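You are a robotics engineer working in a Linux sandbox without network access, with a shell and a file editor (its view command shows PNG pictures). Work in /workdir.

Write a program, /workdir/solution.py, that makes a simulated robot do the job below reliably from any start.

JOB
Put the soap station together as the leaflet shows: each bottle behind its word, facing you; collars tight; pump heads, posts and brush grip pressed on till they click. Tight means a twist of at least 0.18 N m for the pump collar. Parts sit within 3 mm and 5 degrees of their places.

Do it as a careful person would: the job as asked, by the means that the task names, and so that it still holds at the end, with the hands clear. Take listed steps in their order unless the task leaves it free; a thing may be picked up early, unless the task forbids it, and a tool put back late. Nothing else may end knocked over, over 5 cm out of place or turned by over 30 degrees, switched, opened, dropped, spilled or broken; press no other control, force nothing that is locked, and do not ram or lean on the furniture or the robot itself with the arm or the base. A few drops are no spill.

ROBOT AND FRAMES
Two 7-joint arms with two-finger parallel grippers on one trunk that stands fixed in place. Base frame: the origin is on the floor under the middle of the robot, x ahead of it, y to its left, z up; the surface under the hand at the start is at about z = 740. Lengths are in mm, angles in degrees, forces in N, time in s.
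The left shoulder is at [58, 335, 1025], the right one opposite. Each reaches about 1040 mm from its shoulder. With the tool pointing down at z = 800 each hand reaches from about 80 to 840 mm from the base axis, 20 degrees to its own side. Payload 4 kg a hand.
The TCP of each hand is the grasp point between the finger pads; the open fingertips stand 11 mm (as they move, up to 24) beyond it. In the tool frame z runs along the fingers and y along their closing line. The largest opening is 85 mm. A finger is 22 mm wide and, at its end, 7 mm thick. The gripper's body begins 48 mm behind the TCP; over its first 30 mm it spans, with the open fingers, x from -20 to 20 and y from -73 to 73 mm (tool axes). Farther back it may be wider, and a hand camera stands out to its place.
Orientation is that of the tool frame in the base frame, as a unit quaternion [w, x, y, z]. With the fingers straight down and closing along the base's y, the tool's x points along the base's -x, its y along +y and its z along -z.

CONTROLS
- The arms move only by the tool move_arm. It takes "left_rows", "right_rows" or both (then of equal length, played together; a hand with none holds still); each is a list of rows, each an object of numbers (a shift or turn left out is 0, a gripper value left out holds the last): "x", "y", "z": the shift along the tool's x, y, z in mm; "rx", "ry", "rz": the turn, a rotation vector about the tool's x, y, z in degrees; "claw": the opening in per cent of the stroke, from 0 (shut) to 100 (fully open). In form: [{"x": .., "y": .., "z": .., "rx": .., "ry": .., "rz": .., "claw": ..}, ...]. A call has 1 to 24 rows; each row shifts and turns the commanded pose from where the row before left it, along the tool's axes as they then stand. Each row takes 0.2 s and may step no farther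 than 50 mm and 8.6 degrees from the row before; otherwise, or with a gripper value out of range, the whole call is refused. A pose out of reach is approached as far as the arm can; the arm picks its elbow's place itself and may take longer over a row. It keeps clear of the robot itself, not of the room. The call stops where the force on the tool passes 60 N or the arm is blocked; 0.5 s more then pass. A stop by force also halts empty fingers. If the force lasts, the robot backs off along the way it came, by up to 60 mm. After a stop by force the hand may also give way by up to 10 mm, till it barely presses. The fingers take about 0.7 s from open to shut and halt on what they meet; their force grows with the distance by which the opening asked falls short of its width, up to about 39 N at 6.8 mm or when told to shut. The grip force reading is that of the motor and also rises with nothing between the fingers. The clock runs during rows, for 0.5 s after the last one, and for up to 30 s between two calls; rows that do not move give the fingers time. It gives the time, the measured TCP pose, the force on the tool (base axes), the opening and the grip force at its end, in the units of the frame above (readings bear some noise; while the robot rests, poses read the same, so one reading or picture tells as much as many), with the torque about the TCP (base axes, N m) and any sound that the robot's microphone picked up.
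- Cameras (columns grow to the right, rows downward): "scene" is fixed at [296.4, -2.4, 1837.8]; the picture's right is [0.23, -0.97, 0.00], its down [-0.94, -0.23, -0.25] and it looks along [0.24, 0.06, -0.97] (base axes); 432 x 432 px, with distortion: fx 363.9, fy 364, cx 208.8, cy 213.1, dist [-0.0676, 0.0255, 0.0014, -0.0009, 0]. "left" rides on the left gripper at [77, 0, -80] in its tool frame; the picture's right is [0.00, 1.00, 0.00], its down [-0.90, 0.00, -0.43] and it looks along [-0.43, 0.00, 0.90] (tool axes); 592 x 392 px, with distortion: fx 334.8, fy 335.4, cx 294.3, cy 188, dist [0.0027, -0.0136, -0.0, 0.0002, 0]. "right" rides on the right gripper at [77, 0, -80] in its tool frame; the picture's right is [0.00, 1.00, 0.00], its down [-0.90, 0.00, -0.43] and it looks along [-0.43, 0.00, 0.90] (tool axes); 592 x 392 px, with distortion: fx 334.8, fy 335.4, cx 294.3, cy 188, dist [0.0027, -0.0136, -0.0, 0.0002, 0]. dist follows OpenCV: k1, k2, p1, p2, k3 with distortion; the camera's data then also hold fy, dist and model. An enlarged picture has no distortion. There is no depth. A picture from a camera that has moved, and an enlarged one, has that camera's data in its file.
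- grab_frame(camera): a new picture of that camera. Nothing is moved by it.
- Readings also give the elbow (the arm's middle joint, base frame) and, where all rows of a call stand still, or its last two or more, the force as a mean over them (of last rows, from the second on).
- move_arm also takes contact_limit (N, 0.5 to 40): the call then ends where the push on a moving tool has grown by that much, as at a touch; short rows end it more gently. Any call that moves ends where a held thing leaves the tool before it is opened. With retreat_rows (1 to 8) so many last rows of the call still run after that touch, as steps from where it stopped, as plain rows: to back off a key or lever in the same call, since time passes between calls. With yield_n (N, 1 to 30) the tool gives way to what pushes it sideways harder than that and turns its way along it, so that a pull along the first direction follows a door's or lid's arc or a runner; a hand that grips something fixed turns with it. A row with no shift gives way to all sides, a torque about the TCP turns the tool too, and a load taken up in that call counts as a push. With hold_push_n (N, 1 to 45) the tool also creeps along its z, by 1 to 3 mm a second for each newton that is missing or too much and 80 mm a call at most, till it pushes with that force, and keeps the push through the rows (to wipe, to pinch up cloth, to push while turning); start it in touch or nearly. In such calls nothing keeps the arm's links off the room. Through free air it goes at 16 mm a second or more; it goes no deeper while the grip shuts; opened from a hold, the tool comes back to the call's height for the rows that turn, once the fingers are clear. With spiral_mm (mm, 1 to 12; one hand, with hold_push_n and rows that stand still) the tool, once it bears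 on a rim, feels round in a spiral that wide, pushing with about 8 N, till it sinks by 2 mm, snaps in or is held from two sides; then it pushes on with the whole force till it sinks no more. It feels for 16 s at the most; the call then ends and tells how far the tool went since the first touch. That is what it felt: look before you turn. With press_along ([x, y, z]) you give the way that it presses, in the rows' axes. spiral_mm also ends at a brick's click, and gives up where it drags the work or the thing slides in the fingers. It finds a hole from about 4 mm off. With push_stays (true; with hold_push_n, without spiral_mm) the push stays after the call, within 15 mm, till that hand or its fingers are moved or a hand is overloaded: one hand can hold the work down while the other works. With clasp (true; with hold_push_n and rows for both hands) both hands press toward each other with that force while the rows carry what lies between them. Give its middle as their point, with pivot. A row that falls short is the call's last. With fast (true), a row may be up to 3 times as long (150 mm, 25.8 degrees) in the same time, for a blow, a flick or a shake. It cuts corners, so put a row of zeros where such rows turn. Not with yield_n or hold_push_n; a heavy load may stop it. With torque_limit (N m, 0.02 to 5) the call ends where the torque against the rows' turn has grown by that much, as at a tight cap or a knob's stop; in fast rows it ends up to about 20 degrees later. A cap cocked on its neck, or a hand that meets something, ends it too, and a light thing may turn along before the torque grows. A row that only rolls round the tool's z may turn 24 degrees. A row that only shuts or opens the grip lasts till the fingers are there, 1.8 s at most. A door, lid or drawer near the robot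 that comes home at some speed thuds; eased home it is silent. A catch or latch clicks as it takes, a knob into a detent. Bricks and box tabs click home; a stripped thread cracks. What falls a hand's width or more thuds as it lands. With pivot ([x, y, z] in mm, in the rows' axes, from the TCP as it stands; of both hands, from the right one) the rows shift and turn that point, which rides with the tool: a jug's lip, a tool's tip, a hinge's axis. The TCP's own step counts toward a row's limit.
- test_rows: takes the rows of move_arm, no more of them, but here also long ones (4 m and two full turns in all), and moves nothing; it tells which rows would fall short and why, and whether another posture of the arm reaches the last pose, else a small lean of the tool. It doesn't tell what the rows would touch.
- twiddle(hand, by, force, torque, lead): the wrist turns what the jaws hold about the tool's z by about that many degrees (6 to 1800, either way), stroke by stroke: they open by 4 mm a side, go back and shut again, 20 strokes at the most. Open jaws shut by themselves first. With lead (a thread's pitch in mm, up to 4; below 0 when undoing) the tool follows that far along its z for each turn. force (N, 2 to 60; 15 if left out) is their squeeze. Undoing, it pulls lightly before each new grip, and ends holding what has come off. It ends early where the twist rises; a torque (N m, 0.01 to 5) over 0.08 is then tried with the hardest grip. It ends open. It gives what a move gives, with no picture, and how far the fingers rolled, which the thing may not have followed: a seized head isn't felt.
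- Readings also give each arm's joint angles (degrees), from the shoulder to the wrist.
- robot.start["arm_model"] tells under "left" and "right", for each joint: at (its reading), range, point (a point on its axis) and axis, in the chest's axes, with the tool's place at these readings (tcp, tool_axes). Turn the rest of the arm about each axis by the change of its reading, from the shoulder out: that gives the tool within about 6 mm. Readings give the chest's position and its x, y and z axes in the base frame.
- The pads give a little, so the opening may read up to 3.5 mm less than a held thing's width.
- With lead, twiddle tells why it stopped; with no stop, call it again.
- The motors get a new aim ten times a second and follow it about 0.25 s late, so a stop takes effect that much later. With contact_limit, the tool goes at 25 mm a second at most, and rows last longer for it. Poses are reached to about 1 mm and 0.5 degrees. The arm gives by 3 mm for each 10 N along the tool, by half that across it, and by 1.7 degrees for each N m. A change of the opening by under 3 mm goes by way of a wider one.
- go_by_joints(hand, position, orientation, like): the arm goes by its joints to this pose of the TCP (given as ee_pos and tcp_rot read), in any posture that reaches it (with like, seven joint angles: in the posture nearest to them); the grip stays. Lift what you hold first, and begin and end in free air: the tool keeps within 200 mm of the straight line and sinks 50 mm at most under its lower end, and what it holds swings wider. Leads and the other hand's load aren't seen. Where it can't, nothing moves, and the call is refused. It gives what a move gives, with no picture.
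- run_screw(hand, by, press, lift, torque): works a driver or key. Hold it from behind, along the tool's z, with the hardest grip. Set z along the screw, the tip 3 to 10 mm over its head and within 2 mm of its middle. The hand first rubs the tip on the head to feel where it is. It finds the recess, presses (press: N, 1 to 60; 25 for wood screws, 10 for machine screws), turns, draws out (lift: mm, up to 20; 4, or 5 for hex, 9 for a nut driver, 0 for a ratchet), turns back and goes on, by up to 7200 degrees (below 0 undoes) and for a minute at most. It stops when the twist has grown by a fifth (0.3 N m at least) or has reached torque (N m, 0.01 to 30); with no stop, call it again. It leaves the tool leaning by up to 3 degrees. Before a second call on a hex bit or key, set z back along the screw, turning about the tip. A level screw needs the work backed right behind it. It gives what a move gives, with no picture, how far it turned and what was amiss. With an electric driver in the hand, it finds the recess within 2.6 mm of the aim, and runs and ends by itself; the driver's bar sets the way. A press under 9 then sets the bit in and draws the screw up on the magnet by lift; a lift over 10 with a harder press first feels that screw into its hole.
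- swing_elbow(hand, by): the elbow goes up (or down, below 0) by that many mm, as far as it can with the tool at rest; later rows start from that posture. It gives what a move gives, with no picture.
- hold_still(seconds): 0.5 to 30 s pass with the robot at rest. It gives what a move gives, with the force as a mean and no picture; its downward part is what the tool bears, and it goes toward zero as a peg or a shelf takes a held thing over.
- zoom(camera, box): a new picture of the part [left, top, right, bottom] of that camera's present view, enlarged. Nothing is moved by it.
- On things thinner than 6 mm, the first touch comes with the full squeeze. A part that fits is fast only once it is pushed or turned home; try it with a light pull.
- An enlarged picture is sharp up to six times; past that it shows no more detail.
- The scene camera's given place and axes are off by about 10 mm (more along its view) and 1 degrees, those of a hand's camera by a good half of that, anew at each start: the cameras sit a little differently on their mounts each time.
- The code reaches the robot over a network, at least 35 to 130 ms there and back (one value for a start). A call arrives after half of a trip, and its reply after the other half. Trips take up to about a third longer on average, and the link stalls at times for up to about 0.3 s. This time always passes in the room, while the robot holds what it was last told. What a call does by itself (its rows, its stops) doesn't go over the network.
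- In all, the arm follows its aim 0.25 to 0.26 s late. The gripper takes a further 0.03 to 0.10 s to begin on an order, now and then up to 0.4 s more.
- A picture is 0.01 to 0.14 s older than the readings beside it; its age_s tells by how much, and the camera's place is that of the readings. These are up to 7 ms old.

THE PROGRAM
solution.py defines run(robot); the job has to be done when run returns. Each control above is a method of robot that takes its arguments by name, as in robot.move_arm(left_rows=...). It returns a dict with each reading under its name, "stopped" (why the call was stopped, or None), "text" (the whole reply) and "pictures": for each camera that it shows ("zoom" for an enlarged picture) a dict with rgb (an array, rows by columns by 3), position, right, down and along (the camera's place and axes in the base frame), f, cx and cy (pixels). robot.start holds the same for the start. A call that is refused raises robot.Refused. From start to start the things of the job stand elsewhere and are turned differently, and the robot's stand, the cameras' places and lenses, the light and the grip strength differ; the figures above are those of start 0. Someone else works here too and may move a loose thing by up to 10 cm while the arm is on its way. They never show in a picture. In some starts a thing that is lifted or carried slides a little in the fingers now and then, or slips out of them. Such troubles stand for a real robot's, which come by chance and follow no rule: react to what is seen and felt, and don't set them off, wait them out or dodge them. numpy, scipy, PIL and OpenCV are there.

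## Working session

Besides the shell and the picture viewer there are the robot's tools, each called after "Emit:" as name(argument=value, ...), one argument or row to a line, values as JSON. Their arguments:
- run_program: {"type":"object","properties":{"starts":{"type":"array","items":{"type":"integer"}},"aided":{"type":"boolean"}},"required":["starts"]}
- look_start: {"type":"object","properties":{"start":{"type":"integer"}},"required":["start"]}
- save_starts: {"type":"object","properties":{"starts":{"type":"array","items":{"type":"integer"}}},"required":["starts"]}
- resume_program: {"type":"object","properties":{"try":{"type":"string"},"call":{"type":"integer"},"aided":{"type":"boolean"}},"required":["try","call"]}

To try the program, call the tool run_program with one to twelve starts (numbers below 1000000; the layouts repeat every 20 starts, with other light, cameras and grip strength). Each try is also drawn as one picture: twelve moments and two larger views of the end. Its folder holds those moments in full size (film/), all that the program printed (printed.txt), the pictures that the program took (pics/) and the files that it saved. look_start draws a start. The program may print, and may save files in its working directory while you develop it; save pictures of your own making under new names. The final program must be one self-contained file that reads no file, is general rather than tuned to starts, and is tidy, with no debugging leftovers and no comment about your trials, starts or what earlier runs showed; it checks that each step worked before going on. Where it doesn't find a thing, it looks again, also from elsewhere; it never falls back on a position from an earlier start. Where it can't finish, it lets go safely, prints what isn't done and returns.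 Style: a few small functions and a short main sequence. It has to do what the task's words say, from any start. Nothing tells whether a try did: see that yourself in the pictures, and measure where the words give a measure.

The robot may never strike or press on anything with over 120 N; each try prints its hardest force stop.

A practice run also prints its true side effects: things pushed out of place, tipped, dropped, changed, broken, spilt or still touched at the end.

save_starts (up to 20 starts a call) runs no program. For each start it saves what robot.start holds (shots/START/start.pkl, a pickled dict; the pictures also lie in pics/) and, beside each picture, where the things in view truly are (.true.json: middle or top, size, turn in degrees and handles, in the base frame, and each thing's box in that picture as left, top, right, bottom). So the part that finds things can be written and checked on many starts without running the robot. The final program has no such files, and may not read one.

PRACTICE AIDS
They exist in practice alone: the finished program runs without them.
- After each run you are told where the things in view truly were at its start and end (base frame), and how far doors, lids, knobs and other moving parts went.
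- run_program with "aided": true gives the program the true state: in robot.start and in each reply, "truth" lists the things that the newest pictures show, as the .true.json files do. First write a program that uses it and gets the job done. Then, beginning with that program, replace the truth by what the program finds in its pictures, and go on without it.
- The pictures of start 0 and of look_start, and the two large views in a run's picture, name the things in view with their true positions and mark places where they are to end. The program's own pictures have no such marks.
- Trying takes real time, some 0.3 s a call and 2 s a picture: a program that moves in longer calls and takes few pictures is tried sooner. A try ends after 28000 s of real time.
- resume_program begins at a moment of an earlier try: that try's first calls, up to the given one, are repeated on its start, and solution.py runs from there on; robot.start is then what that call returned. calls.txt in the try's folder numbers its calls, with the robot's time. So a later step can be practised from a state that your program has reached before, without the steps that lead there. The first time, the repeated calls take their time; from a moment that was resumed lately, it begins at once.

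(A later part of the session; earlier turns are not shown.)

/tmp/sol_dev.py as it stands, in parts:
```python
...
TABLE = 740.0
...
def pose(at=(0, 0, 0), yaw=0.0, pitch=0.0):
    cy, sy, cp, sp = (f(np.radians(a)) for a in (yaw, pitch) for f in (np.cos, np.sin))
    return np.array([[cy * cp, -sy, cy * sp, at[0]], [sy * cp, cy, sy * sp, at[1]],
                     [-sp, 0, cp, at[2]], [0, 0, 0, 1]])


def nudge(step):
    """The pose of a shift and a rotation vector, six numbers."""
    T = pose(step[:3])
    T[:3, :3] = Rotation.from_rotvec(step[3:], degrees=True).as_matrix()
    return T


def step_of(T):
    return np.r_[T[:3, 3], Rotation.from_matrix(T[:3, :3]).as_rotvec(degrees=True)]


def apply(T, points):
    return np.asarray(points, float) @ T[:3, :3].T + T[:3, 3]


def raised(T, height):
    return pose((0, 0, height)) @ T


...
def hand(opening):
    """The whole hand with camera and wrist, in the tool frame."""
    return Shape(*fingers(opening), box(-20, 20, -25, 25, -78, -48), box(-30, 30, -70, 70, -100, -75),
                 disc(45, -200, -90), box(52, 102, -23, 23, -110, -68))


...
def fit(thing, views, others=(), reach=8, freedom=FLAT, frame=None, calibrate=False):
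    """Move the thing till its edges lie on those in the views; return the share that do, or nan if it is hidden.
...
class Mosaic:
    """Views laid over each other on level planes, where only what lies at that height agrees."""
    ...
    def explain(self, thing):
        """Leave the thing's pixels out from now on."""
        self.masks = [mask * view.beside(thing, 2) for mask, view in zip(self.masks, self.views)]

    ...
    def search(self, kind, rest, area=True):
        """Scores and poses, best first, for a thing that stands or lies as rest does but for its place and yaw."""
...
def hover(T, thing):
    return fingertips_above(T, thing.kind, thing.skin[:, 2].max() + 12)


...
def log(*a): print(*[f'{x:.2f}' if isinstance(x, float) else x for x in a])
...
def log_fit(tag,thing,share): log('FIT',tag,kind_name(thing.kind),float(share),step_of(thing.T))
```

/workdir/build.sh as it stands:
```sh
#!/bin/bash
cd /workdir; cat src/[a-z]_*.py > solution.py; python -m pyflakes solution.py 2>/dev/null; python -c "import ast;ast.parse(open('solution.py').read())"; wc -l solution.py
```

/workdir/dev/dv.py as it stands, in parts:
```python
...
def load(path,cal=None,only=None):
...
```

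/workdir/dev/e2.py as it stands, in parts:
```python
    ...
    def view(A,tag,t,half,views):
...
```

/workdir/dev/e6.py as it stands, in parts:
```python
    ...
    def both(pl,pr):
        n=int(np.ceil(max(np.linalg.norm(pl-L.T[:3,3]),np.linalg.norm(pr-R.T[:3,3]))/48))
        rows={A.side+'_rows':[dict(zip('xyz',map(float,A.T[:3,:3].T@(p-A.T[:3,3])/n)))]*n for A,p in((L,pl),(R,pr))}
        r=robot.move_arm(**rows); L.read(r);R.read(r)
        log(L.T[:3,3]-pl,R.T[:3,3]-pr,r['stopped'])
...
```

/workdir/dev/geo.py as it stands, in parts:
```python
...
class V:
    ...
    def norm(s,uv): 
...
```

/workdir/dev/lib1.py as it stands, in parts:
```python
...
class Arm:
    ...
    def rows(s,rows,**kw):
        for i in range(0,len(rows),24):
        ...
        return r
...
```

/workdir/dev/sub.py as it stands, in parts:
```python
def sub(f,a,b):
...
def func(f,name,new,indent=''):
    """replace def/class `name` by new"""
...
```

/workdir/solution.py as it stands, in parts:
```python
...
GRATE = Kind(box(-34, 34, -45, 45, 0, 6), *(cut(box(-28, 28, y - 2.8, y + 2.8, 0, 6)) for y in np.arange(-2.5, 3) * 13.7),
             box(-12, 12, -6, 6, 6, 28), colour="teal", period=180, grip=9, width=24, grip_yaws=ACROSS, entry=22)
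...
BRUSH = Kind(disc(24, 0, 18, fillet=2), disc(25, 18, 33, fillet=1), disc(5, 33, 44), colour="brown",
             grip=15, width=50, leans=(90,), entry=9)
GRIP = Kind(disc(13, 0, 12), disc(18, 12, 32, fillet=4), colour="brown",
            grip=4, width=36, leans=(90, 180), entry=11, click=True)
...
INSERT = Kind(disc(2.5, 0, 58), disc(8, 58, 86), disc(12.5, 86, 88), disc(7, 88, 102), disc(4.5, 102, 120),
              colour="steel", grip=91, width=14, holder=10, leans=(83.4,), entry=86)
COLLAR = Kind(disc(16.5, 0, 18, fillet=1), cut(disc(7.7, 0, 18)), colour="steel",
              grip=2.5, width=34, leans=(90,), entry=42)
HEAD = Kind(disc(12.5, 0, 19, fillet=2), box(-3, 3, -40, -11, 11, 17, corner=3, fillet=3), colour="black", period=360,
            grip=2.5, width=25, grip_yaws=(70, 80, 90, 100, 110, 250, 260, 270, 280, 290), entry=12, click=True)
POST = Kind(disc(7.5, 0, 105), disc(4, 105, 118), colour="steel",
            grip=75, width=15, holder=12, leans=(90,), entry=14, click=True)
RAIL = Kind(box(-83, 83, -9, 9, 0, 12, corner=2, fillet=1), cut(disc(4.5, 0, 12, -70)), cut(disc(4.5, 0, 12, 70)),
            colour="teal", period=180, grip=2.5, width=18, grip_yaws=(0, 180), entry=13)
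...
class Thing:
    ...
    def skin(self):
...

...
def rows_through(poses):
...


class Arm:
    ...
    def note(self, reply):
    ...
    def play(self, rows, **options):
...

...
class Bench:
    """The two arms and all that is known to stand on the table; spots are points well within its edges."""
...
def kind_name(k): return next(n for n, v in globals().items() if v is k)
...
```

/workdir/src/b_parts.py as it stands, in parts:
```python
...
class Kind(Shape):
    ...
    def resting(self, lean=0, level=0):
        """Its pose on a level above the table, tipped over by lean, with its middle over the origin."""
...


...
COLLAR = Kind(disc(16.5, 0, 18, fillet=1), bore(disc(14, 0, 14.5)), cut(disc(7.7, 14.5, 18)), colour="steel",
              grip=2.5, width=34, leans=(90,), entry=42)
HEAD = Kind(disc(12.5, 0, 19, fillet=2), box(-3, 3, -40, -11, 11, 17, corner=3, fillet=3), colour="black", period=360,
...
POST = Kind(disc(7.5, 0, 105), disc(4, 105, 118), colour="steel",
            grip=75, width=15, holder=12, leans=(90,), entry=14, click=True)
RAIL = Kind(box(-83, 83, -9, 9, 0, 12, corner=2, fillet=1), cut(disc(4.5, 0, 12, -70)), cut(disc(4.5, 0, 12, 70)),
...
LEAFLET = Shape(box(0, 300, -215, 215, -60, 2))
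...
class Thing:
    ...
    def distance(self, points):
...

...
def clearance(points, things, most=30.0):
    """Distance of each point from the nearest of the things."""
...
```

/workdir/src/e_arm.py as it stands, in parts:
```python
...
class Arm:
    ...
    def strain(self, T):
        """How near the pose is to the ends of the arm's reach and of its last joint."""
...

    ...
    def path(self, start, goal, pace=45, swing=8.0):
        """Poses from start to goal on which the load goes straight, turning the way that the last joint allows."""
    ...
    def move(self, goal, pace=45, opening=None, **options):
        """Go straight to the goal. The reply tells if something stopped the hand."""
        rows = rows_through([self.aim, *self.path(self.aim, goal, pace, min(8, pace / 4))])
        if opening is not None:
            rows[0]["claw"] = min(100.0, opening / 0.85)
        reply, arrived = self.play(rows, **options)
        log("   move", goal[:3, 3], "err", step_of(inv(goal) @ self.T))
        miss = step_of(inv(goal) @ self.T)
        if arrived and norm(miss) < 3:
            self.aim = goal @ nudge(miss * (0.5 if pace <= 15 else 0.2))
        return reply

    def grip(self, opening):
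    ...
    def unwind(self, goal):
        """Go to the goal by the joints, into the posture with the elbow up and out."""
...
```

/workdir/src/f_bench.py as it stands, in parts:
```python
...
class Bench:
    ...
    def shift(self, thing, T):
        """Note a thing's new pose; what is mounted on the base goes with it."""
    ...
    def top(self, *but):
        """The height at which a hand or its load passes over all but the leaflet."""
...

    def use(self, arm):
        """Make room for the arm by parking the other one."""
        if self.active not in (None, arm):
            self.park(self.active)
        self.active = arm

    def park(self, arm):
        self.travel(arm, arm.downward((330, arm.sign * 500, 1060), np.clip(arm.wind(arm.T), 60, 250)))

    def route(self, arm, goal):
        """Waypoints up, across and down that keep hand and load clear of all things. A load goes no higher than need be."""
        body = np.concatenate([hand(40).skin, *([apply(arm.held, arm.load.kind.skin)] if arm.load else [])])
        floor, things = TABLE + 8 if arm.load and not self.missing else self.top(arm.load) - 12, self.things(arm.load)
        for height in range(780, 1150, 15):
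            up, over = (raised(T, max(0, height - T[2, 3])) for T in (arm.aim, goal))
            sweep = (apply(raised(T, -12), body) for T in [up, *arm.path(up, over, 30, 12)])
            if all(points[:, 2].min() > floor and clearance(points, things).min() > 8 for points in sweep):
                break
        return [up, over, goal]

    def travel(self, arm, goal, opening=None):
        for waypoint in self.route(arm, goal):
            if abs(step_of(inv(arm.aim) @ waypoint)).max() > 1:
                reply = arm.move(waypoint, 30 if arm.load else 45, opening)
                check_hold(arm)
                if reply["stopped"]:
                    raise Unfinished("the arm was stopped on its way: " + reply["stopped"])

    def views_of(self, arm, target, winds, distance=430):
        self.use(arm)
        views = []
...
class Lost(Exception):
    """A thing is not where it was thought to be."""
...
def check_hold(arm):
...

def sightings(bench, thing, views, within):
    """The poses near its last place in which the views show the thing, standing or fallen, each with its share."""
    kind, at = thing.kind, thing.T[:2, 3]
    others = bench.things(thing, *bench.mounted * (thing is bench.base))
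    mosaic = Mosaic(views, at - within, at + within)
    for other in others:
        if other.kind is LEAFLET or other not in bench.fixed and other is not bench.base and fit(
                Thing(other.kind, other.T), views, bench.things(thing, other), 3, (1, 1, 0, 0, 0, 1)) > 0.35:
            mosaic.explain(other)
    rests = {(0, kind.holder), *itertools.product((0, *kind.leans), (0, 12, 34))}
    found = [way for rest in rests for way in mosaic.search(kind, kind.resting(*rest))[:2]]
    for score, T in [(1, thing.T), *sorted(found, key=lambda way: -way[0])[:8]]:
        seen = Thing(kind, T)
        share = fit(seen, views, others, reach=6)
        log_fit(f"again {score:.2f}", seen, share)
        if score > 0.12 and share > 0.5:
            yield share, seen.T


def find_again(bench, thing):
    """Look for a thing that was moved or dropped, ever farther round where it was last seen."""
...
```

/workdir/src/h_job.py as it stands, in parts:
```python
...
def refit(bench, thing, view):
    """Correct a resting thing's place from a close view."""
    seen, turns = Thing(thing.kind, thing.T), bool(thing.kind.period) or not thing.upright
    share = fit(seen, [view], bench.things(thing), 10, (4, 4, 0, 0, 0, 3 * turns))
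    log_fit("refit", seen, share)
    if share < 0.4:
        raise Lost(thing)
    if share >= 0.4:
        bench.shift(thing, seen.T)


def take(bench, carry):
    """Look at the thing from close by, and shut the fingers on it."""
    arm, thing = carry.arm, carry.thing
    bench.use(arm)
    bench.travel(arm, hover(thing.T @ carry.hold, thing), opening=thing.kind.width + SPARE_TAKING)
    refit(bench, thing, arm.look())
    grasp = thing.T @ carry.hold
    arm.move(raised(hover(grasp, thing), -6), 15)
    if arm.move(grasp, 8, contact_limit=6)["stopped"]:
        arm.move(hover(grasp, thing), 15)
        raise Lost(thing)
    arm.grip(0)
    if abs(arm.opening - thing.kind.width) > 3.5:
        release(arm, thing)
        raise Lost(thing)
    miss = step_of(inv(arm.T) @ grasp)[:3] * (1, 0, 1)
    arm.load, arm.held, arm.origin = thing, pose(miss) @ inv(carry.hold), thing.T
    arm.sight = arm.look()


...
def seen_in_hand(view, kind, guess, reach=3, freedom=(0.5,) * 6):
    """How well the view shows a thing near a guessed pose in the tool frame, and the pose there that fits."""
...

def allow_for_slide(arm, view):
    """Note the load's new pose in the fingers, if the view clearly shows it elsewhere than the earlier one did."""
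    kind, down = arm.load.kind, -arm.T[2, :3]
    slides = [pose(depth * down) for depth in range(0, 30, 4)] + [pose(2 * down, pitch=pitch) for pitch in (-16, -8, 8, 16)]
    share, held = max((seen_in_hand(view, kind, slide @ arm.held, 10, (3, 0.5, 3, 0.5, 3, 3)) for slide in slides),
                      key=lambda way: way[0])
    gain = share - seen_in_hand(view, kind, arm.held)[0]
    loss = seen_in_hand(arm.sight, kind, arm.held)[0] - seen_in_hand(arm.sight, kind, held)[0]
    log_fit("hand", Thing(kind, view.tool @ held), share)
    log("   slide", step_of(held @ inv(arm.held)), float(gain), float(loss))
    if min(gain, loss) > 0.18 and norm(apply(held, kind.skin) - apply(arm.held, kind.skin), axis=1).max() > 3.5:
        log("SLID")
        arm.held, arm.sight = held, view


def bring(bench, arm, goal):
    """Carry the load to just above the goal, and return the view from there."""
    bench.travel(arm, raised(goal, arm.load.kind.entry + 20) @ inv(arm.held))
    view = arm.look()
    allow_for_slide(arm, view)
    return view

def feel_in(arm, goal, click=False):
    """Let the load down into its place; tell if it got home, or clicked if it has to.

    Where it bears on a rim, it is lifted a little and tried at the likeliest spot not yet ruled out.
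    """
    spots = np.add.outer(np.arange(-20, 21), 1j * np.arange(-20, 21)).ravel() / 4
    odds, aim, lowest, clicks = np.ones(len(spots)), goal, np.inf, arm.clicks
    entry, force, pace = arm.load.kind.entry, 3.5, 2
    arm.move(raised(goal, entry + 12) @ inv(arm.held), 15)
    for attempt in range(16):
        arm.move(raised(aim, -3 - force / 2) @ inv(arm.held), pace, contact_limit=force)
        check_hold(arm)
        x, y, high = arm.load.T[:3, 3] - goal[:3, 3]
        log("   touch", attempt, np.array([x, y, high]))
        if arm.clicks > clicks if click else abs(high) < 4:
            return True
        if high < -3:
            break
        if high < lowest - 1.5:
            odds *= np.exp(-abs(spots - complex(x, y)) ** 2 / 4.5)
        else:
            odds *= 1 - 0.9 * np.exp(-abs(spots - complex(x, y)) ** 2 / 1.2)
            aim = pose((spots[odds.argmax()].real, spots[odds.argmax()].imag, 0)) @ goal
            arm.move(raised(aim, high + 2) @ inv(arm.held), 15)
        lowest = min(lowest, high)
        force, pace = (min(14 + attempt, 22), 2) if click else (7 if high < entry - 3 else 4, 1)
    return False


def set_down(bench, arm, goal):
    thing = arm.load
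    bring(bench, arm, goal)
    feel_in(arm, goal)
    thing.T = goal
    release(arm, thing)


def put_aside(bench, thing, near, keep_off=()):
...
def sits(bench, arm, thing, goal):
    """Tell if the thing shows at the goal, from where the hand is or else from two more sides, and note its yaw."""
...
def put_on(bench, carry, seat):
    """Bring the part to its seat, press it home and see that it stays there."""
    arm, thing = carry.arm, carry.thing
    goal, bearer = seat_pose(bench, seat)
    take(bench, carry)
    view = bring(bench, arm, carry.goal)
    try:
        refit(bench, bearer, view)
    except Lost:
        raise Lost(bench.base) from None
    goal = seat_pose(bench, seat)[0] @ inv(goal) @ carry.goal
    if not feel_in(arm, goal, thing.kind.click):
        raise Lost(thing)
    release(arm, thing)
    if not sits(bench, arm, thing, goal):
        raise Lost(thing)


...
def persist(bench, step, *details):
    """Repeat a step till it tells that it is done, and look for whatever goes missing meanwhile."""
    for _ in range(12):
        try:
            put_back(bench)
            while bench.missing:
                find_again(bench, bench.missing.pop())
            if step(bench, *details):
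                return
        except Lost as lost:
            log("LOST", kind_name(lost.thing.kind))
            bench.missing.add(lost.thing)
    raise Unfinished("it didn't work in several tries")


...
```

```bash
cd /workdir && python - <<'E'
import sys; sys.path.insert(0,'dev')
from sub import *
# --- arm
sub('e_arm.py','''        miss = step_of(inv(goal) @ self.T)
        if arrived and norm(miss) < 3:
            self.aim = goal @ nudge(miss * (0.5 if pace <= 15 else 0.2))
        return reply
''','''        if arrived:
            self.aim = goal @ nudge(step_of(inv(goal) @ self.T).clip(-2, 2) * (0.5 if pace <= 15 else 0.1))
        return reply

    def settle(self, goal):
        """Go to a goal close by as exactly as the arm can; tell if it is in reach."""
        for _ in range(4):
            self.move(goal, 15)
            if norm(self.T[:2, 3] - goal[:2, 3]) < 0.8:
                break
        return norm(self.T[:3, 3] - goal[:3, 3]) < 5
''')
# --- bench
func('f_bench.py','use','''
    def use(self, arm):
        """Make room for the arm by parking the other one, and undo a posture with the shoulder turned over."""
        if self.active not in (None, arm):
            self.park(self.active)
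        self.active = arm
        if arm.joints[1] < -5:
            self.park(arm)
            arm.unwind(arm.T)
''','    ')
sub('f_bench.py','(330, arm.sign * 500, 1060)','(390, arm.sign * 570, 1050)')
func('f_bench.py','route','''
    def route(self, arm, goal):
        """Waypoints that keep hand and load clear of all things. A load stays low, and goes round things rather than over."""
        body = np.concatenate([hand(40).skin, *([apply(arm.held, arm.load.kind.skin)] if arm.load else [])])
        low, things = arm.load and not self.missing, self.things(arm.load)
        floor, way = TABLE + 8 if low else self.top(arm.load) - 12, goal[:3, 3] - arm.aim[:3, 3]
        bows = range(-180, 181, 60) if low and norm(way[:2]) > 150 else [0]
        for height, bow in sorted(itertools.product(range(780, 1150, 15), bows), key=lambda both: both[0] + abs(both[1]) / 4):
            up, over = (raised(T, max(0, height - T[2, 3])) for T in (arm.aim, goal))
            stops = [up, over]
            if len(bows) > 1:
                straight = arm.path(up, raised(over, up[2, 3] - over[2, 3]))
                stops.insert(1, pose(np.cross((0, 0, bow), way) / norm(way[:2])) @ straight[len(straight) // 2 - 1])
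                if bow and (arm.strain(stops[1]) > 1 or abs(self.spots - stops[1][:2, 3] @ (1, 1j)).min() > 40):
                    continue
            poses = [up] + [T for start, end in zip(stops, stops[1:]) for T in arm.path(start, end, 30, 12)]
            sweep = (apply(raised(T, -12), body) for T in poses)
            if all(points[:, 2].min() > floor and clearance(points, things).min() > 8 for points in sweep):
                break
        return [*stops, goal]
''','    ')
func('f_bench.py','sightings','''
def sightings(bench, thing, views, within):
    """The poses near its last place in which the views show the thing, standing or fallen, each with its merit."""
    kind, at = thing.kind, thing.T[:2, 3]
    others = bench.things(thing, *bench.mounted * (thing is bench.base))
    mosaic = Mosaic(views, at - within, at + within)
    for other in others:
        if other.kind is LEAFLET or other not in bench.fixed and other is not bench.base and fit(
                Thing(other.kind, other.T), views, bench.things(thing, other), 3, (1, 1, 0, 0, 0, 1)) > 0.35:
            mosaic.explain(other)
    rests = {(0, kind.holder), *itertools.product((0, *kind.leans), (0, 12, 34))}
    found = [way for rest in rests for way in mosaic.search(kind, kind.resting(*rest))[:2]
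             if thing is bench.base or bench.base.distance(apply(way[1], kind.skin)).min() > -5]
    for score, T in [(0.6, thing.T), *sorted(found, key=lambda way: -way[0])[:8]]:
        seen = Thing(kind, T)
        share = fit(seen, views, others, reach=6)
        log_fit(f"again {score:.2f}", seen, share)
        if score > 0.12 and share > 0.5:
            yield share + score / 2, seen.T
''')
# --- job
sub('h_job.py','''    if share >= 0.4:
        bench.shift(thing, seen.T)
''','''    if share >= 0.4:
        bench.shift(thing, seen.T)
''')
sub('h_job.py','''    arm.move(raised(hover(grasp, thing), -6), 15)
    if arm.move(grasp, 8, contact_limit=6)["stopped"]:
''','''    if not arm.settle(raised(hover(grasp, thing), -6)) or arm.move(grasp, 8, contact_limit=6)["stopped"]:
''')
func('h_job.py','allow_for_slide','''
def allow_for_slide(arm, view):
    """Note the load's new pose in the fingers, if the view clearly shows it elsewhere than the earlier one did."""
    kind, down, freedom = arm.load.kind, -arm.T[2, :3], (2, 0.5, 2, 0.5, 2, 1.5)
    before = seen_in_hand(arm.sight, kind, arm.held, 5, freedom)[1]
    then, now = (seen_in_hand(each, kind, before)[0] for each in (arm.sight, view))
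    log_fit("hand", Thing(kind, view.tool @ before), now)
    log("   held", float(then), float(now))
    if now > then - 0.15:
        return
    slides = [pose(depth * down + (side, 0, 0)) for depth in range(0, 28, 4) for side in (-5, 0, 5)]
    slides += [pose(2 * down, pitch=pitch) for pitch in (-10, -5, 5, 10)]
    share, after = max((seen_in_hand(view, kind, slide @ before, 8, freedom) for slide in slides),
                       key=lambda way: way[0] - abs(step_of(way[1] @ inv(before))) @ np.repeat((0.004, 0.01), 3))
    gain, loss = share - now, then - seen_in_hand(arm.sight, kind, after)[0]
    log("   slide", step_of(after @ inv(before)), float(gain), float(loss))
    if gain > 0.15 and loss > 0.1 and norm(after[:3, 3] - before[:3, 3]) > 2.2:
        log("SLID")
        arm.held, arm.sight = after @ inv(before) @ arm.held, view
''')
func('h_job.py','feel_in','''
def feel_in(arm, goal, click=False):
    """Let the load down into its place; tell if it went in, or clicked if it has to.

    Where it bears on a rim, it is lifted a little and tried at the likeliest spot not yet ruled out.
    """
    spots = np.add.outer(np.arange(-20, 21), 1j * np.arange(-20, 21)).ravel() / 4
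    odds, aim, heights, clicks = np.exp(-abs(spots) ** 2 / 8), goal, [], arm.clicks
    entry, force, pace = arm.load.kind.entry, 3.5, 2
    if not arm.settle(raised(goal, entry + 18) @ inv(arm.held)):
        return False
    for attempt in range(16):
        arm.move(raised(aim, -3 - force / 2) @ inv(arm.held), pace, contact_limit=force)
        check_hold(arm)
        x, y, high = arm.load.T[:3, 3] - goal[:3, 3]
        log("   touch", attempt, np.array([x, y, high]))
        stuck = high > min(heights, default=np.inf) - 1.5
        heights.append(high)
        inside = high < max(entry - 1.5, heights[0] - 2)
        if arm.clicks > clicks if click else -4 < high < (5.5 if stuck else 3):
            return True
        if high < -4:
            return False
        if stuck:
            odds *= 1 - 0.9 * np.exp(-abs(spots - complex(x, y)) ** 2 / 1.2)
            aim = pose((spots[odds.argmax()].real, spots[odds.argmax()].imag, 0)) @ goal
            arm.move(raised(aim, high + 2) @ inv(arm.held), 15)
        elif inside:
            odds *= np.exp(-abs(spots - complex(x, y)) ** 2 / 8)
        force, pace = (min(22, 14 + attempt if inside else 5 + 1.5 * attempt), 2) if click else (7 if inside else 4, 1)
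    return inside and not click
''')
sub('h_job.py','''    if not sits(bench, arm, thing, goal):
        raise Lost(thing)
''','''    thing.T = goal
    if not sits(bench, arm, thing, goal) and not thing.kind.click:
        raise Lost(thing)
''')
sub('h_job.py','bench.missing.add(lost.thing)','bench.missing.add(bench.base if lost.thing in bench.mounted else lost.thing)')
sub('b_parts.py','grip=2.5, width=34, leans=(90,), entry=42','grip=2.5, width=34, leans=(90, 180), entry=42')
sub('b_parts.py','leans=(90,), entry=14, click=True','leans=(90,), entry=13, click=True')
E
grep -n "def use" -A12 src/f_bench.py | head -30; python dev/lint.py; cat dev/xlib.py | head -60
```

```text
30:    def use(self, arm):
31-        """Make room for the arm by parking the other one, and undo a posture with the shoulder turned over."""
32-        if self.active not in (None, arm):
33-            self.park(self.active)
34-        self.active = arm
35-        if arm.joints[1] < -5:
36-            self.park(arm)
37-            arm.unwind(arm.T)
38-
39-    def park(self, arm):
40-        self.travel(arm, arm.downward((390, arm.sign * 570, 1050), np.clip(arm.wind(arm.T), 60, 250)))
41-
42-    def route(self, arm, goal):
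never called bore


def dev_bench(robot, run):
    """bench from truth + calibration of an earlier run"""
    bench = Bench(robot)
    for arm in bench.arms:
        l = [l for l in open(f'/workdir/runs/{run}/log.txt') if 'calibrate ' + arm.side in l][-1]
        arm.camera_error = nudge(np.array(l.split('[')[2].split(']')[0].split(), float))
    truth = {}
    for arm in bench.arms:
        arm.grip(arm.opening + 10 if arm.opening > 1 else 0)
        arm.move(raised(arm.aim, max(0, 1060 - arm.T[2, 3])))
    for arm in bench.arms: bench.park(arm)
    views = []
    for arm in bench.arms:
        for at in ((560, arm.sign * 300, TABLE), (560, 0, TABLE)):
            for wind in (40, 220):
                views += bench.views_of(arm, at, [wind])
                for t in _S['truth']:
                    if t['name'] in _N: truth[t['name'], tuple(np.round(np.array(t['centre']) / 10))] = t
        arm.mount = nudge(step_of(np.mean(arm.mounts, axis=0)))
    things = []
    for t in truth.values():
        k = _N[t['name']]; T = pose((*t['centre'][:2], t['centre'][2] - (24 if k is BASE else k.height / 2)), t['yaw'] if k.period else 0)
        if k is HEAD: T = T @ pose((0, 14.6, 0))
        if not any(o.kind is k and norm(o.T[:3, 3] - T[:3, 3]) < 6 for o in things): things.append(Thing(k, T))
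    bench.base = next(t for t in things if t.kind is BASE); things.remove(bench.base)
    on = lambda t: FOOTPRINT.distance(apply(inv(bench.base.T), [[*t.T[:2, 3], TABLE + 9]]))[0] < 0
    bench.mounted = sorted([t for t in things if on(t)], key=lambda t: t.T[2, 3]); bench.loose = [t for t in things if not on(t)]
    mosaic = Mosaic(views, *BOUNDS); bare, area = mosaic.table()
    bench.fixed = [leaflet(mosaic, bare, bench.base)]; bench.spots = free_spots(mosaic, bare, things)
    log('dev bench', [kind_name(t.kind) for t in bench.mounted], [kind_name(t.kind) for t in bench.loose])
    return bench
def tr(robot, side, *names):
    robot.grab_frame(camera=side); log('TRUTH', [(t['name'], t['centre'], t['yaw'], t['tilt']) for t in _S['truth'] if t['name'] in names and t['centre'][2] > 790])
```

```bash
cd /workdir && ./build.sh && python dev/lint.py
```

```text
1356 solution.py
```

Emit:
run_program(
  starts=[119,114],
  aided=true,
)

```text
start 119: the program ran to its end; ended at 1056 s after 539 calls; force stops 0; side effects: none; picture: runs/020_start119/film.png
truly, at the start (base frame, mm): soap station base middle [723.0, 35.0, 764.0], turned 90.0 degrees; white soap bottle middle [718.0, 431.0, 795.0], turned -86.0 degrees; pump insert middle [742.0, 308.0, 810.0], turned 89.0 degrees; teal soap bottle middle [513.0, 166.0, 795.0], turned 69.0 degrees; pump insert middle [741.0, 248.0, 810.0], turned 89.0 degrees; sponge divider middle [716.0, -192.0, 783.0], turned -70.0 degrees; sponge grate middle [501.0, -107.0, 754.0], turned -170.0 degrees; brush head middle [573.0, -223.0, 762.0], turned 169.0 degrees; cloth rail middle [410.0, -183.0, 746.0], turned 90.0 degrees; pump collar middle [603.0, 269.0, 749.0], turned 161.0 degrees; pump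 head middle [596.0, 339.0, 749.0], turned -61.0 degrees; rail post middle [737.0, -248.0, 811.0], turned 110.0 degrees; pump collar middle [595.0, 132.0, 749.0], turned 152.0 degrees; pump head middle [512.0, 27.0, 749.0], turned -41.0 degrees; rail post middle [755.0, -298.0, 811.0], turned 110.0 degrees; brush grip middle [512.0, -347.0, 756.0], turned -157.0 degrees
truly, at the end (base frame, mm): soap station base middle [684.0, 22.0, 764.0], turned -90.0 degrees; white soap bottle middle [671.0, -30.0, 807.0], turned -91.0 degrees; teal soap bottle middle [672.0, -95.0, 807.0], turned -89.0 degrees; pump insert middle [672.0, -30.0, 836.0], turned 71.0 degrees; sponge divider middle [672.0, 82.0, 783.0], turned -90.0 degrees; sponge grate middle [672.0, 38.0, 766.0], turned 90.0 degrees; brush head middle [672.0, 128.0, 774.0], turned 155.0 degrees; cloth rail middle [737.0, 91.0, 885.0], turned 90.0 degrees; pump collar middle [671.0, -30.0, 858.0], turned 120.0 degrees; pump head middle [657.0, -30.0, 894.0], turned -90.0 degrees; rail post middle [736.0, 160.0, 833.0], turned 138.0 degrees; pump collar middle [672.0, -95.0, 858.0], turned 154.0 degrees; pump head middle [658.0, -96.0, 894.0], turned -89.0 degrees; rail post middle [736.0, 20.0, 833.0], turned 140.0 degrees; brush grip middle [672.0, 128.0, 802.0], turned -129.0 degrees

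start 114: the program ran to its end; ended at 1099 s after 519 calls; force stops 0; side effects: none; picture: runs/020_start114/film.png
truly, at the start (base frame, mm): soap station base middle [535.0, 113.0, 764.0], turned -89.0 degrees; white soap bottle middle [270.0, 498.0, 795.0], turned -104.0 degrees; pump insert middle [491.0, 435.0, 810.0], turned 116.0 degrees; teal soap bottle middle [254.0, 409.0, 795.0], turned 146.0 degrees; pump insert middle [518.0, 381.0, 810.0], turned 116.0 degrees; sponge divider middle [519.0, -102.0, 783.0], turned -93.0 degrees; sponge grate middle [512.0, -349.0, 754.0], turned 104.0 degrees; brush head middle [348.0, -108.0, 762.0], turned 9.0 degrees; cloth rail middle [278.0, -152.0, 746.0], turned 85.0 degrees; pump collar middle [419.0, 134.0, 749.0], turned 157.0 degrees; pump head middle [399.0, 335.0, 749.0], turned 21.0 degrees; rail post middle [516.0, -162.0, 811.0], turned 87.0 degrees; pump collar middle [292.0, 85.0, 749.0], turned -84.0 degrees; pump head middle [352.0, 192.0, 749.0], turned 168.0 degrees; rail post middle [513.0, -215.0, 811.0], turned 87.0 degrees; brush grip middle [344.0, -207.0, 756.0], turned -83.0 degrees
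truly, at the end (base frame, mm): soap station base middle [535.0, 113.0, 764.0], turned -89.0 degrees; white soap bottle middle [522.0, 60.0, 807.0], turned -89.0 degrees; teal soap bottle middle [523.0, -5.0, 807.0], turned -88.0 degrees; sponge divider middle [522.0, 172.0, 783.0], turned -89.0 degrees; sponge grate middle [522.0, 129.0, 766.0], turned 90.0 degrees; brush head middle [521.0, 216.0, 774.0], turned 64.0 degrees; cloth rail middle [586.0, 181.0, 885.0], turned 91.0 degrees; pump collar middle [523.0, -5.0, 858.0], turned 116.0 degrees; pump head middle [509.0, -6.0, 894.0], turned -89.0 degrees; rail post middle [586.0, 252.0, 833.0], turned 120.0 degrees; pump collar middle [522.0, 60.0, 858.0], turned -79.0 degrees; pump head middle [508.0, 59.0, 894.0], turned -88.0 degrees; rail post middle [587.0, 112.0, 833.0], turned 9.0 degrees; brush grip middle [521.0, 216.0, 802.0], turned -34.0 degrees; pizza box lid flap middle [405.0, -603.0, 741.0], turned to 0.0 degrees (shut 90.0, open 0.0); pump holder middle [505.0, 408.0, 788.0], turned -64.0 degrees
truly, parts that move: pizza box lid flap turns from 90 (shut) to 0 (open) degrees: 0 at the start, 0 to 0 on the way, 0 at the end
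```

```bash
cd /workdir && python - <<'E'
import glob,json,collections
D=collections.defaultdict(dict)
for f in glob.glob('shots/*/pics/*.true.json')+glob.glob('shots/*/*.true.json'):
    k=int(f.split('/')[1])%20
    j=json.load(open(f)); j=j if isinstance(j,list) else j.get('things',j)
    for t in j:
        n=t['name']
        if not any(w in n for w in('soap','pump','sponge','brush','rail','leaflet','post')): D[k][n]=(t.get('centre') or t.get('top'),t.get('size'))
for k in sorted(D): print(k,D[k])
E
python dev/lg.py 020_start119 0 2000 'FIT (survey|refit|hand|seated|again)|found|off its|touch|held|PLAN|TOUCH|word' | cut -c1-150 | head -50
```

```text
9 base [(0.43), (0.29), (0.2)]
40 base [(0.29), (0.17), (0.16)]
40 calibrate left [80.1 80. 80.1] [1.9 4.9 13.7 -0.2 0.5 -0.3] [723.4 35.6 740. 0. 0. 90. ]
75 base [(0.34), (0.21), (0.19)]
75 calibrate right [82.4 82.4 82.3] [6.8 0.4 2.4 -0.3 -0.2 0. ] [722. 35.6 740. 0. 0. 90. ]
75 leaflet (852+98j) 2 0.67
75 turn 3.63 [-60. -20. 0.]
306 STEP sponge grate
342 STEP sponge divider
369 STEP brush head
410 STEP brush grip
453 STEP HANDS bottle
489 STEP DISHES bottle
522 STEP DISHES insert
564 STEP HANDS insert
603 STEP DISHES collar
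626 slide [0.6 0. -1.1 0. 1.5 0. ] 0.08 0.14
720 r [670.2 -96. 873.7] F [-1. 0.4 0.6] w 50.90 ['fingers rolled: 726.0', 'strokes: 6', 'stopped: the twist at the wrist rose to the torque asked for
722 STEP HANDS collar
749 slide [0.5 0.1 -1. -0. 1.6 0. ] 0.22 0.11
850 r [670.5 -30.2 874. ] F [-0.3 0.6 -0.3] w 51.30 ['fingers rolled: 729.0', 'strokes: 7', 'stopped: the twist at the wrist rose to the torque asked 
852 STEP DISHES pump head
883 r [667.3 -97.1 912.7] F [-2.4 -2.7 11.2] w 24.50 ['heard: snap']
886 STEP HANDS pump head
917 l [668.7 -28. 912.1] F [-1.5 1.1 11.1] w 24.10 ['heard: snap']
920 STEP left post
958 r [723.9 154.5 872.9] F [-2. -2.8 9.1] w 14.80 ['heard: snap']
961 STEP right post
1008 STEP cloth rail
1056 cpu 168.92
```

View /workdir/runs/020_start114/film.png

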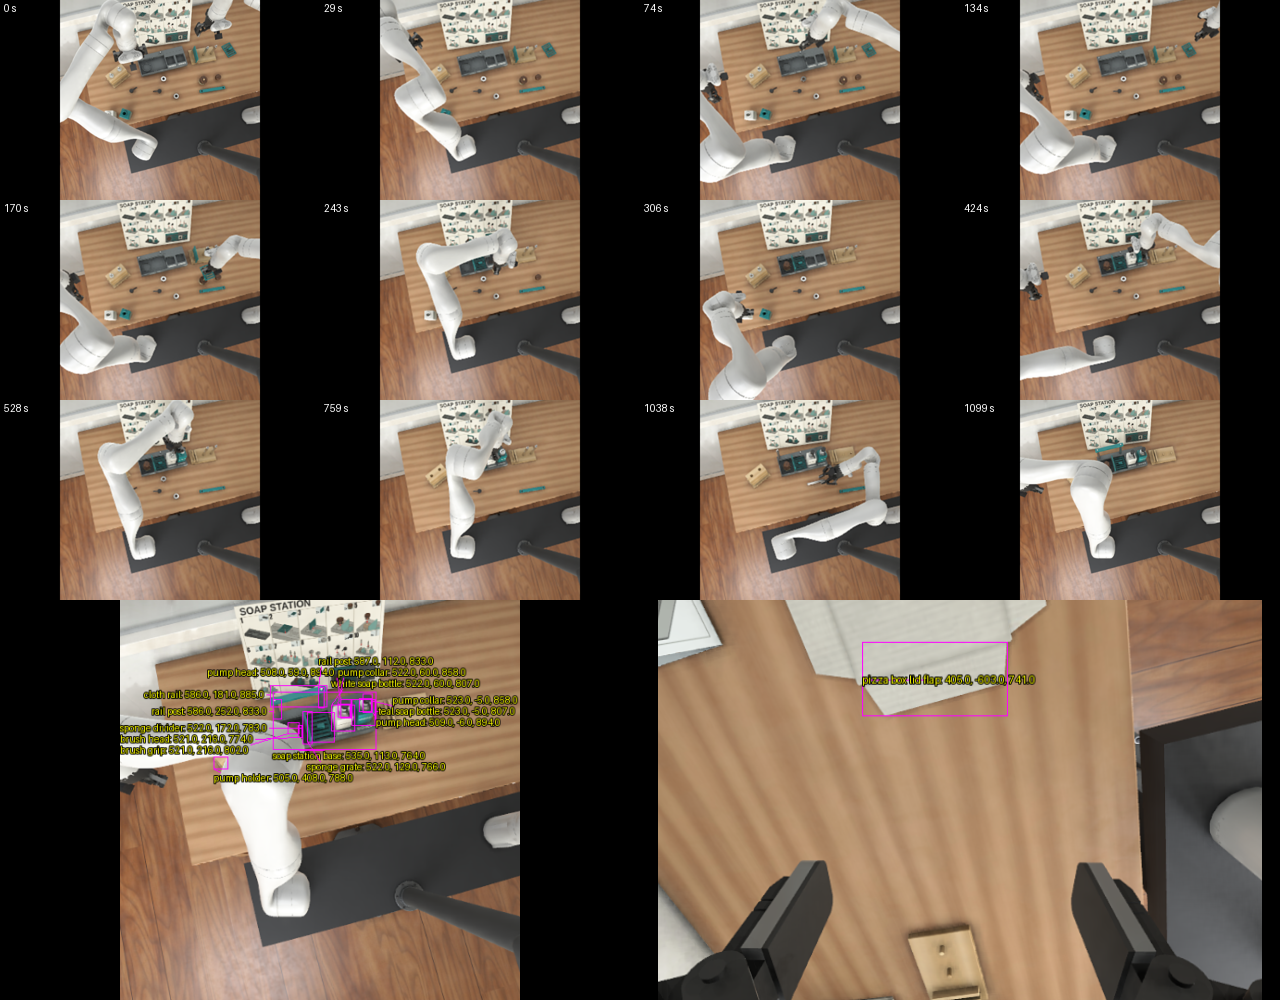

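```bash
cd /workdir && ls runs | tr '\n' ' '; python - <<'E'
import glob,cv2,numpy as np
ims=[]
for k in range(20):
    f=sorted(glob.glob(f'shots/{k}/pics/*scene.png'))
    im=cv2.imread(f[0]) if f else np.zeros((432,432,3),np.uint8)
    im=cv2.resize(im,(384,384)); cv2.putText(im,str(k),(4,22),0,.8,(0,255,255),2); ims.append(im)
cv2.imwrite('/tmp/m.png',np.vstack([np.hstack(ims[i:i+5]) for i in range(0,20,5)]))
E
```

```text
002_start0 003_start4 004_start0 005_start0 006_start0 007_start4 008_start0 009_start20 009_start22 009_start23 009_start29 009_start34 009_start39 010_start19 010_start2 010_start8 010_start9 011_start40 011_start44 012_start0 013_start40 013_start41 013_start43 013_start58 014_start40 015_start40 016_start62 016_start64 016_start65 016_start66 016_start67 016_start69 016_start70 016_start71 016_start72 016_start73 016_start76 016_start79 017_start83 017_start84 017_start89 017_start90 017_start91 017_start92 017_start93 017_start94 017_start95 017_start96 017_start97 017_start99 018_start0 019_start0 020_start114 020_start119 
```

View /tmp/m.png

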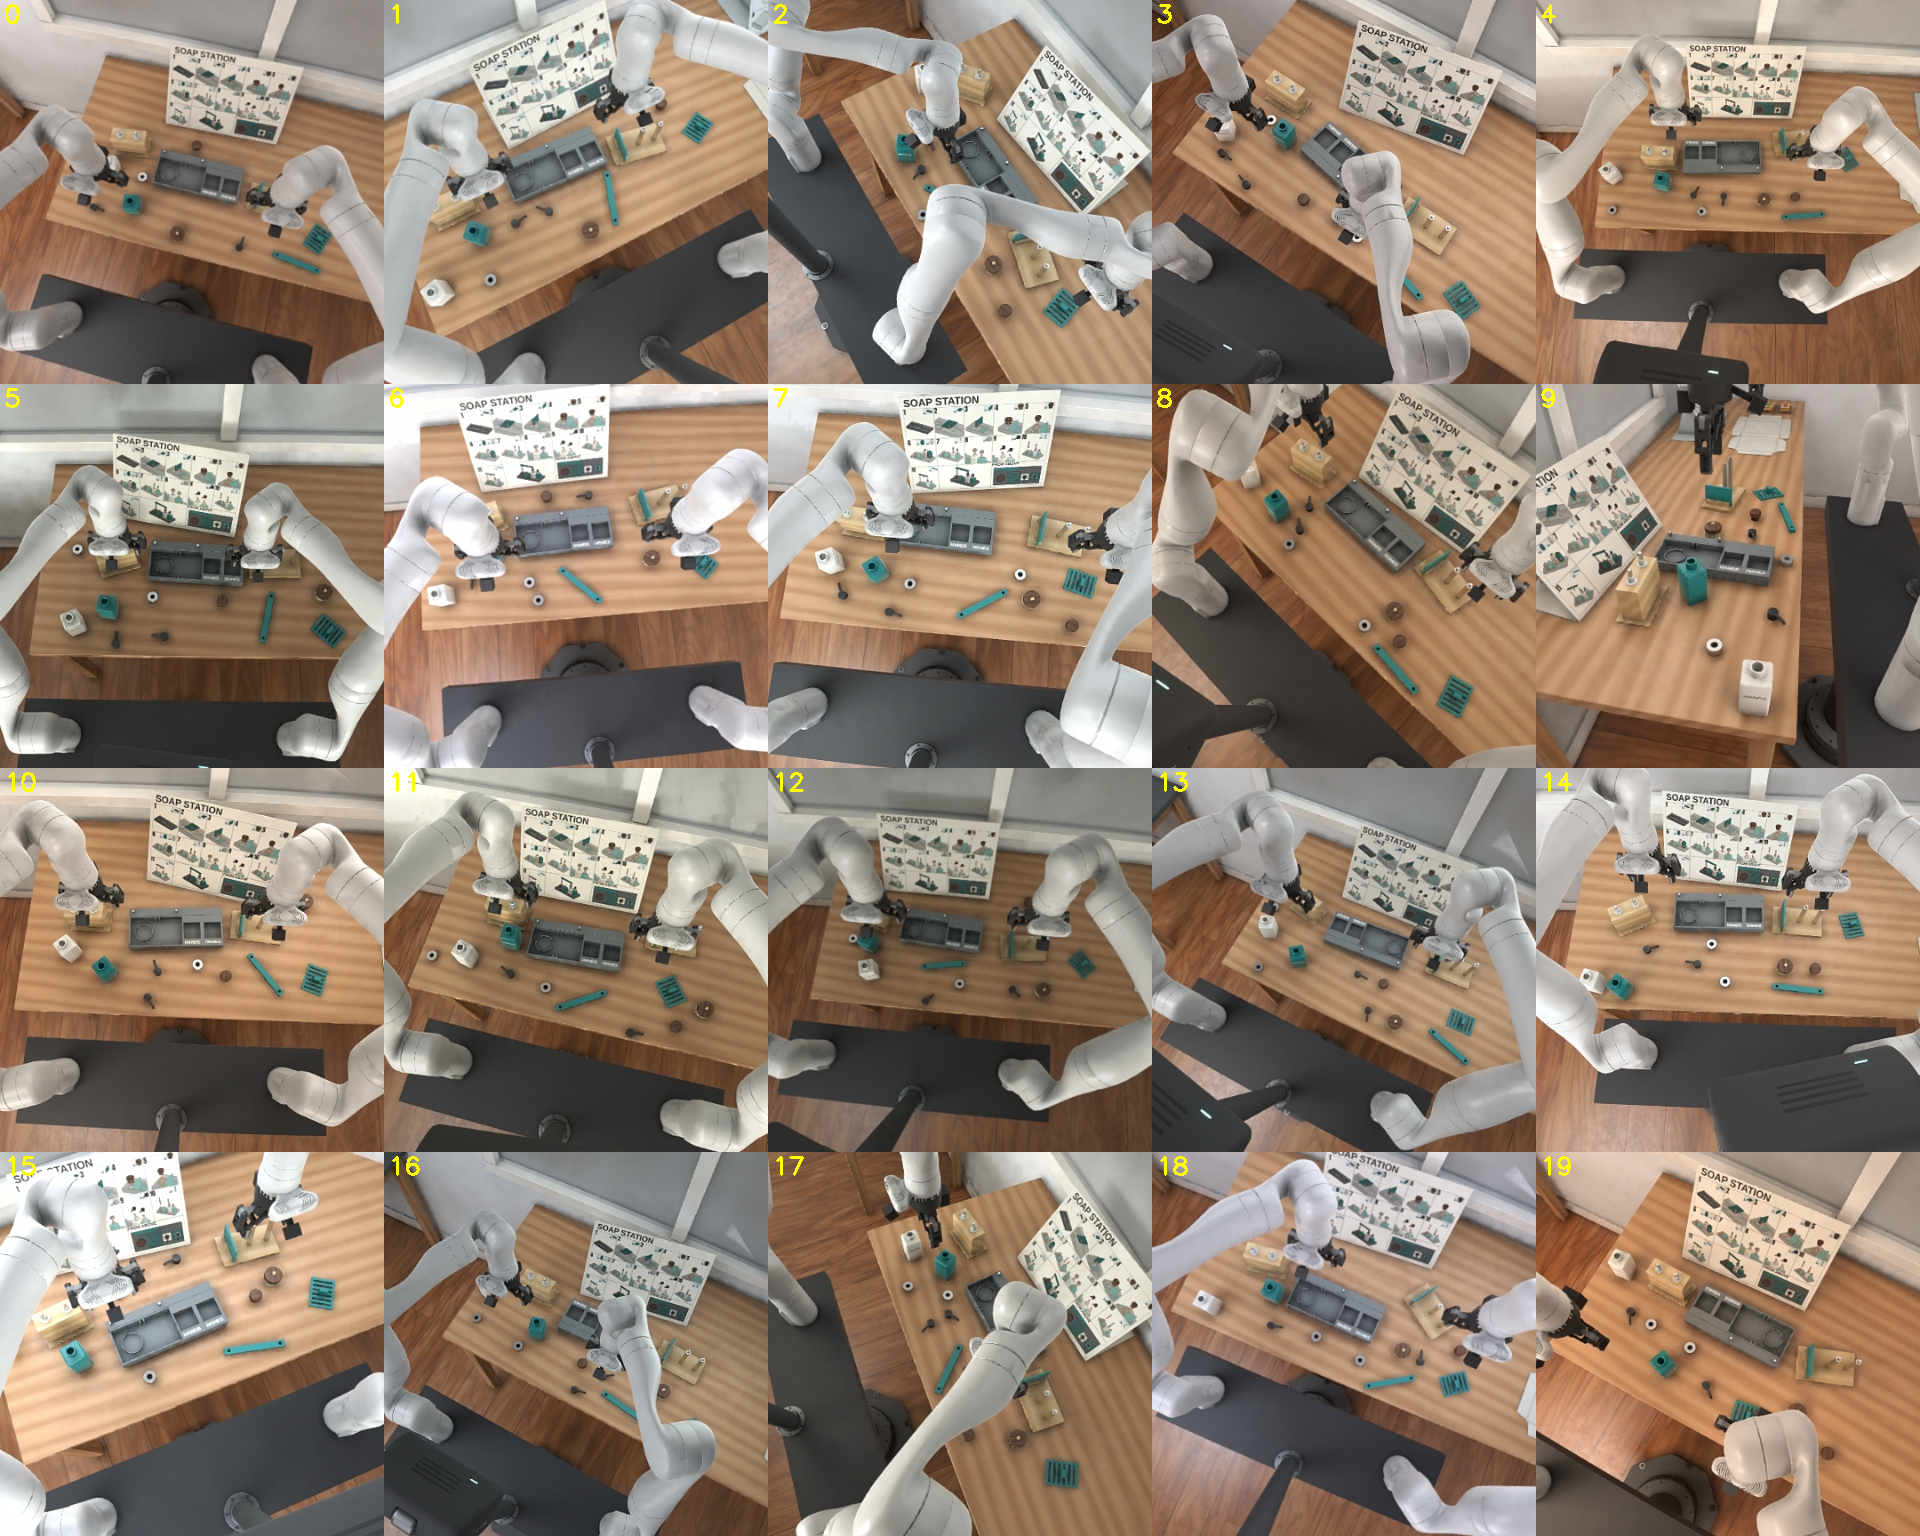

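```bash
cd /workdir && for r in 016_start64 016_start76 017_start94; do n=$(grep -n -m1 -E "left the|leaves|no longer|slipped|thud" runs/$r/log.txt | cut -d: -f1); echo $r $n; sed -n "$((n-4)),$((n+1))p" runs/$r/log.txt | sed 's/  */ /g' | cut -c1-260; done; grep -h -o "\['.*\]" runs/01[67]*/log.txt runs/02*/log.txt | sed 's/[0-9.-]\+/N/g' | cut -c1-120 | sort | uniq -c | sort -rn | head -20
```

```text
016_start64 328
 246 picture 39
 246 FIT hand GRIP 0.77 [ 377.9 -349.1 754.9] yaw 2.9 tilt 2.7 | off [-0.1 0.9 -1.1] true yaw 74.00 tilt 0
 248 r [ 379. -349.3 918. ] F [-0.5 -0.4 0. ] w 35.70 j [-16 12 -15 120 4 48 22] 
 248 move [ 379.1 -348.3 919.2] err [-0.4 0.9 1.2 -0.1 -0. 0. ]
 250 r [ 445.3 -184.8 917.4] F [0.1 0.5 0.6] w 0.00 j [ 3 25 -24 104 12 55 13] ['heard: thud', 'stopped in row 8 (right hand): the held thing left the tool; the commanded pose is now the measured one']
 250 move [521.2 2.1 919.2] err [-201.6 -8.2 1.8 0.3 -0.2 25.1]
016_start76 136
 137 picture 23
 137 FIT hand GRIP 0.94 [490.5 8.2 753.6] yaw -4.2 tilt 1.8 | off [ 1.5 2.2 -2.4] true yaw -120.00 tilt 0
 139 l [489.3 6.2 920.9] F [ 0.2 0.2 -0.4] w 35.90 j [ 22 40 -27 77 18 68 53] 
 139 move [489.8 6.4 921.5] err [ 0.4 0.4 0.5 -0. -0. -0. ]
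 141 l [423.4 135.1 921.4] F [ 0.3 -0.4 0.4] w 0.10 j [ 7 25 -30 103 15 56 62] ['heard: thud', 'stopped in row 7 (left hand): the held thing left the tool; the commanded pose is now the measured one']
 141 move [420.1 140.3 921.5] err [ 4.2 -4.5 0. -0. -0.2 -0.1]
017_start94 310
 263 l [268.9 496.5 826. ] F [-0.1 -0.9 0.3] w 67.80 j [-48 20 -11 136 9 25 -46] 
 263 move [269.2 497. 826. ] err [-0.5 -0.2 0. -0.1 -0.1 -0.1]
 264 l [268.6 496.9 826.3] F [-0.5 -0.7 -0.2] w 51.90 j [-48 20 -11 136 9 25 -47] 
 264 picture 40
 267 l [269.6 497.7 945.6] F [-0.1 0.1 0.1] w 0.10 j [-51 3 -13 124 1 53 -39] ['heard: thud, thud', 'stopped in row 5 (left hand): the held thing left the tool; the commanded pose is now the measured one']
 267 move [269.6 496.6 945. ] err [ 1. -0.3 -0.6 0.4 0.2 -0.1]
     56 ['heard: snap', "stopped in row N (right hand): the force on the tool changed by as much as was asked; the commanded pos
     35 ['fingers rolled: N', 'strokes: N', 'stopped: the twist at the wrist rose to the torque asked for']
     28 ['right hand out of reach, approached as far as the arm can: row N (row N: joint N at its end (N is at the shoulder); sh
     20 ['heard: snap', "stopped in row N (left hand): the force on the tool changed by as much as was asked; the commanded pose
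     12 ['heard: snap']
      2 ['stops so far: N, the hardest at N N']
      2 ['stops so far: N, the hardest at N N', 'stopped in row N (left hand): the force on the tool passed its limit at N N (th
      2 ['left hand out of reach, approached as far as the arm can: row N (row N: joint N, N at its end (N is at the shoulder); 
      2 ['heard: thud']
      1 ['heard: thud, thud', 'stopped in row N (left hand): the held thing left the tool; the commanded pose is now the measure
      1 ['heard: thud', 'stopped in row N (right hand): the held thing left the tool; the commanded pose is now the measured one
      1 ['heard: thud', 'stopped in row N (left hand): the held thing left the tool; the commanded pose is now the measured one'
```

```bash
cd /workdir && cat > dev/xdrop.py <<'E'


# drop test: open the fingers somewhere on a carry
_rng = np.random.default_rng(int(time.time() * 1000) % 100000)
_DROP = {'kinds': (GRIP, COLLAR, INSERT, BRUSH, POST, GRATE, RAIL, HEAD), 'p': 0.4, 'seen': set()}
_travel = Bench.travel
def _drop_travel(self, arm, goal, opening=None):
    t = arm.load
    if t and t.kind in _DROP['kinds'] and t not in _DROP['seen']:
        _DROP['seen'].add(t)
        if _rng.random() < _DROP['p']:
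            W = self.route(arm, goal); k = _rng.integers(1, len(W) - 1); f = _rng.uniform(0.15, 0.85)
            for w in W[:k]: arm.move(w, 30)
            P = arm.path(arm.aim, W[k], 30, 7.5); n = max(2, int(len(P) * f)); rows = rows_through([arm.aim, *P[:n]])
            high = t.skin[:, 2].min() - TABLE
            rows[max(0, n - 2)]['claw'] = min(100, (t.kind.width + 25) / 0.85)
            arm.play(rows); arm.note(arm.robot.hold_still(seconds=1.5))
            log('DROPPED', kind_name(t.kind), t.T[:3, 3], 'leg', k, float(f))
            arm.load = None
            raise Lost(t)
    _travel(self, arm, goal, opening)
Bench.travel = _drop_travel
E
./build.sh; cat dev/xdrop.py >> solution.py
```

```text
1356 solution.py
```

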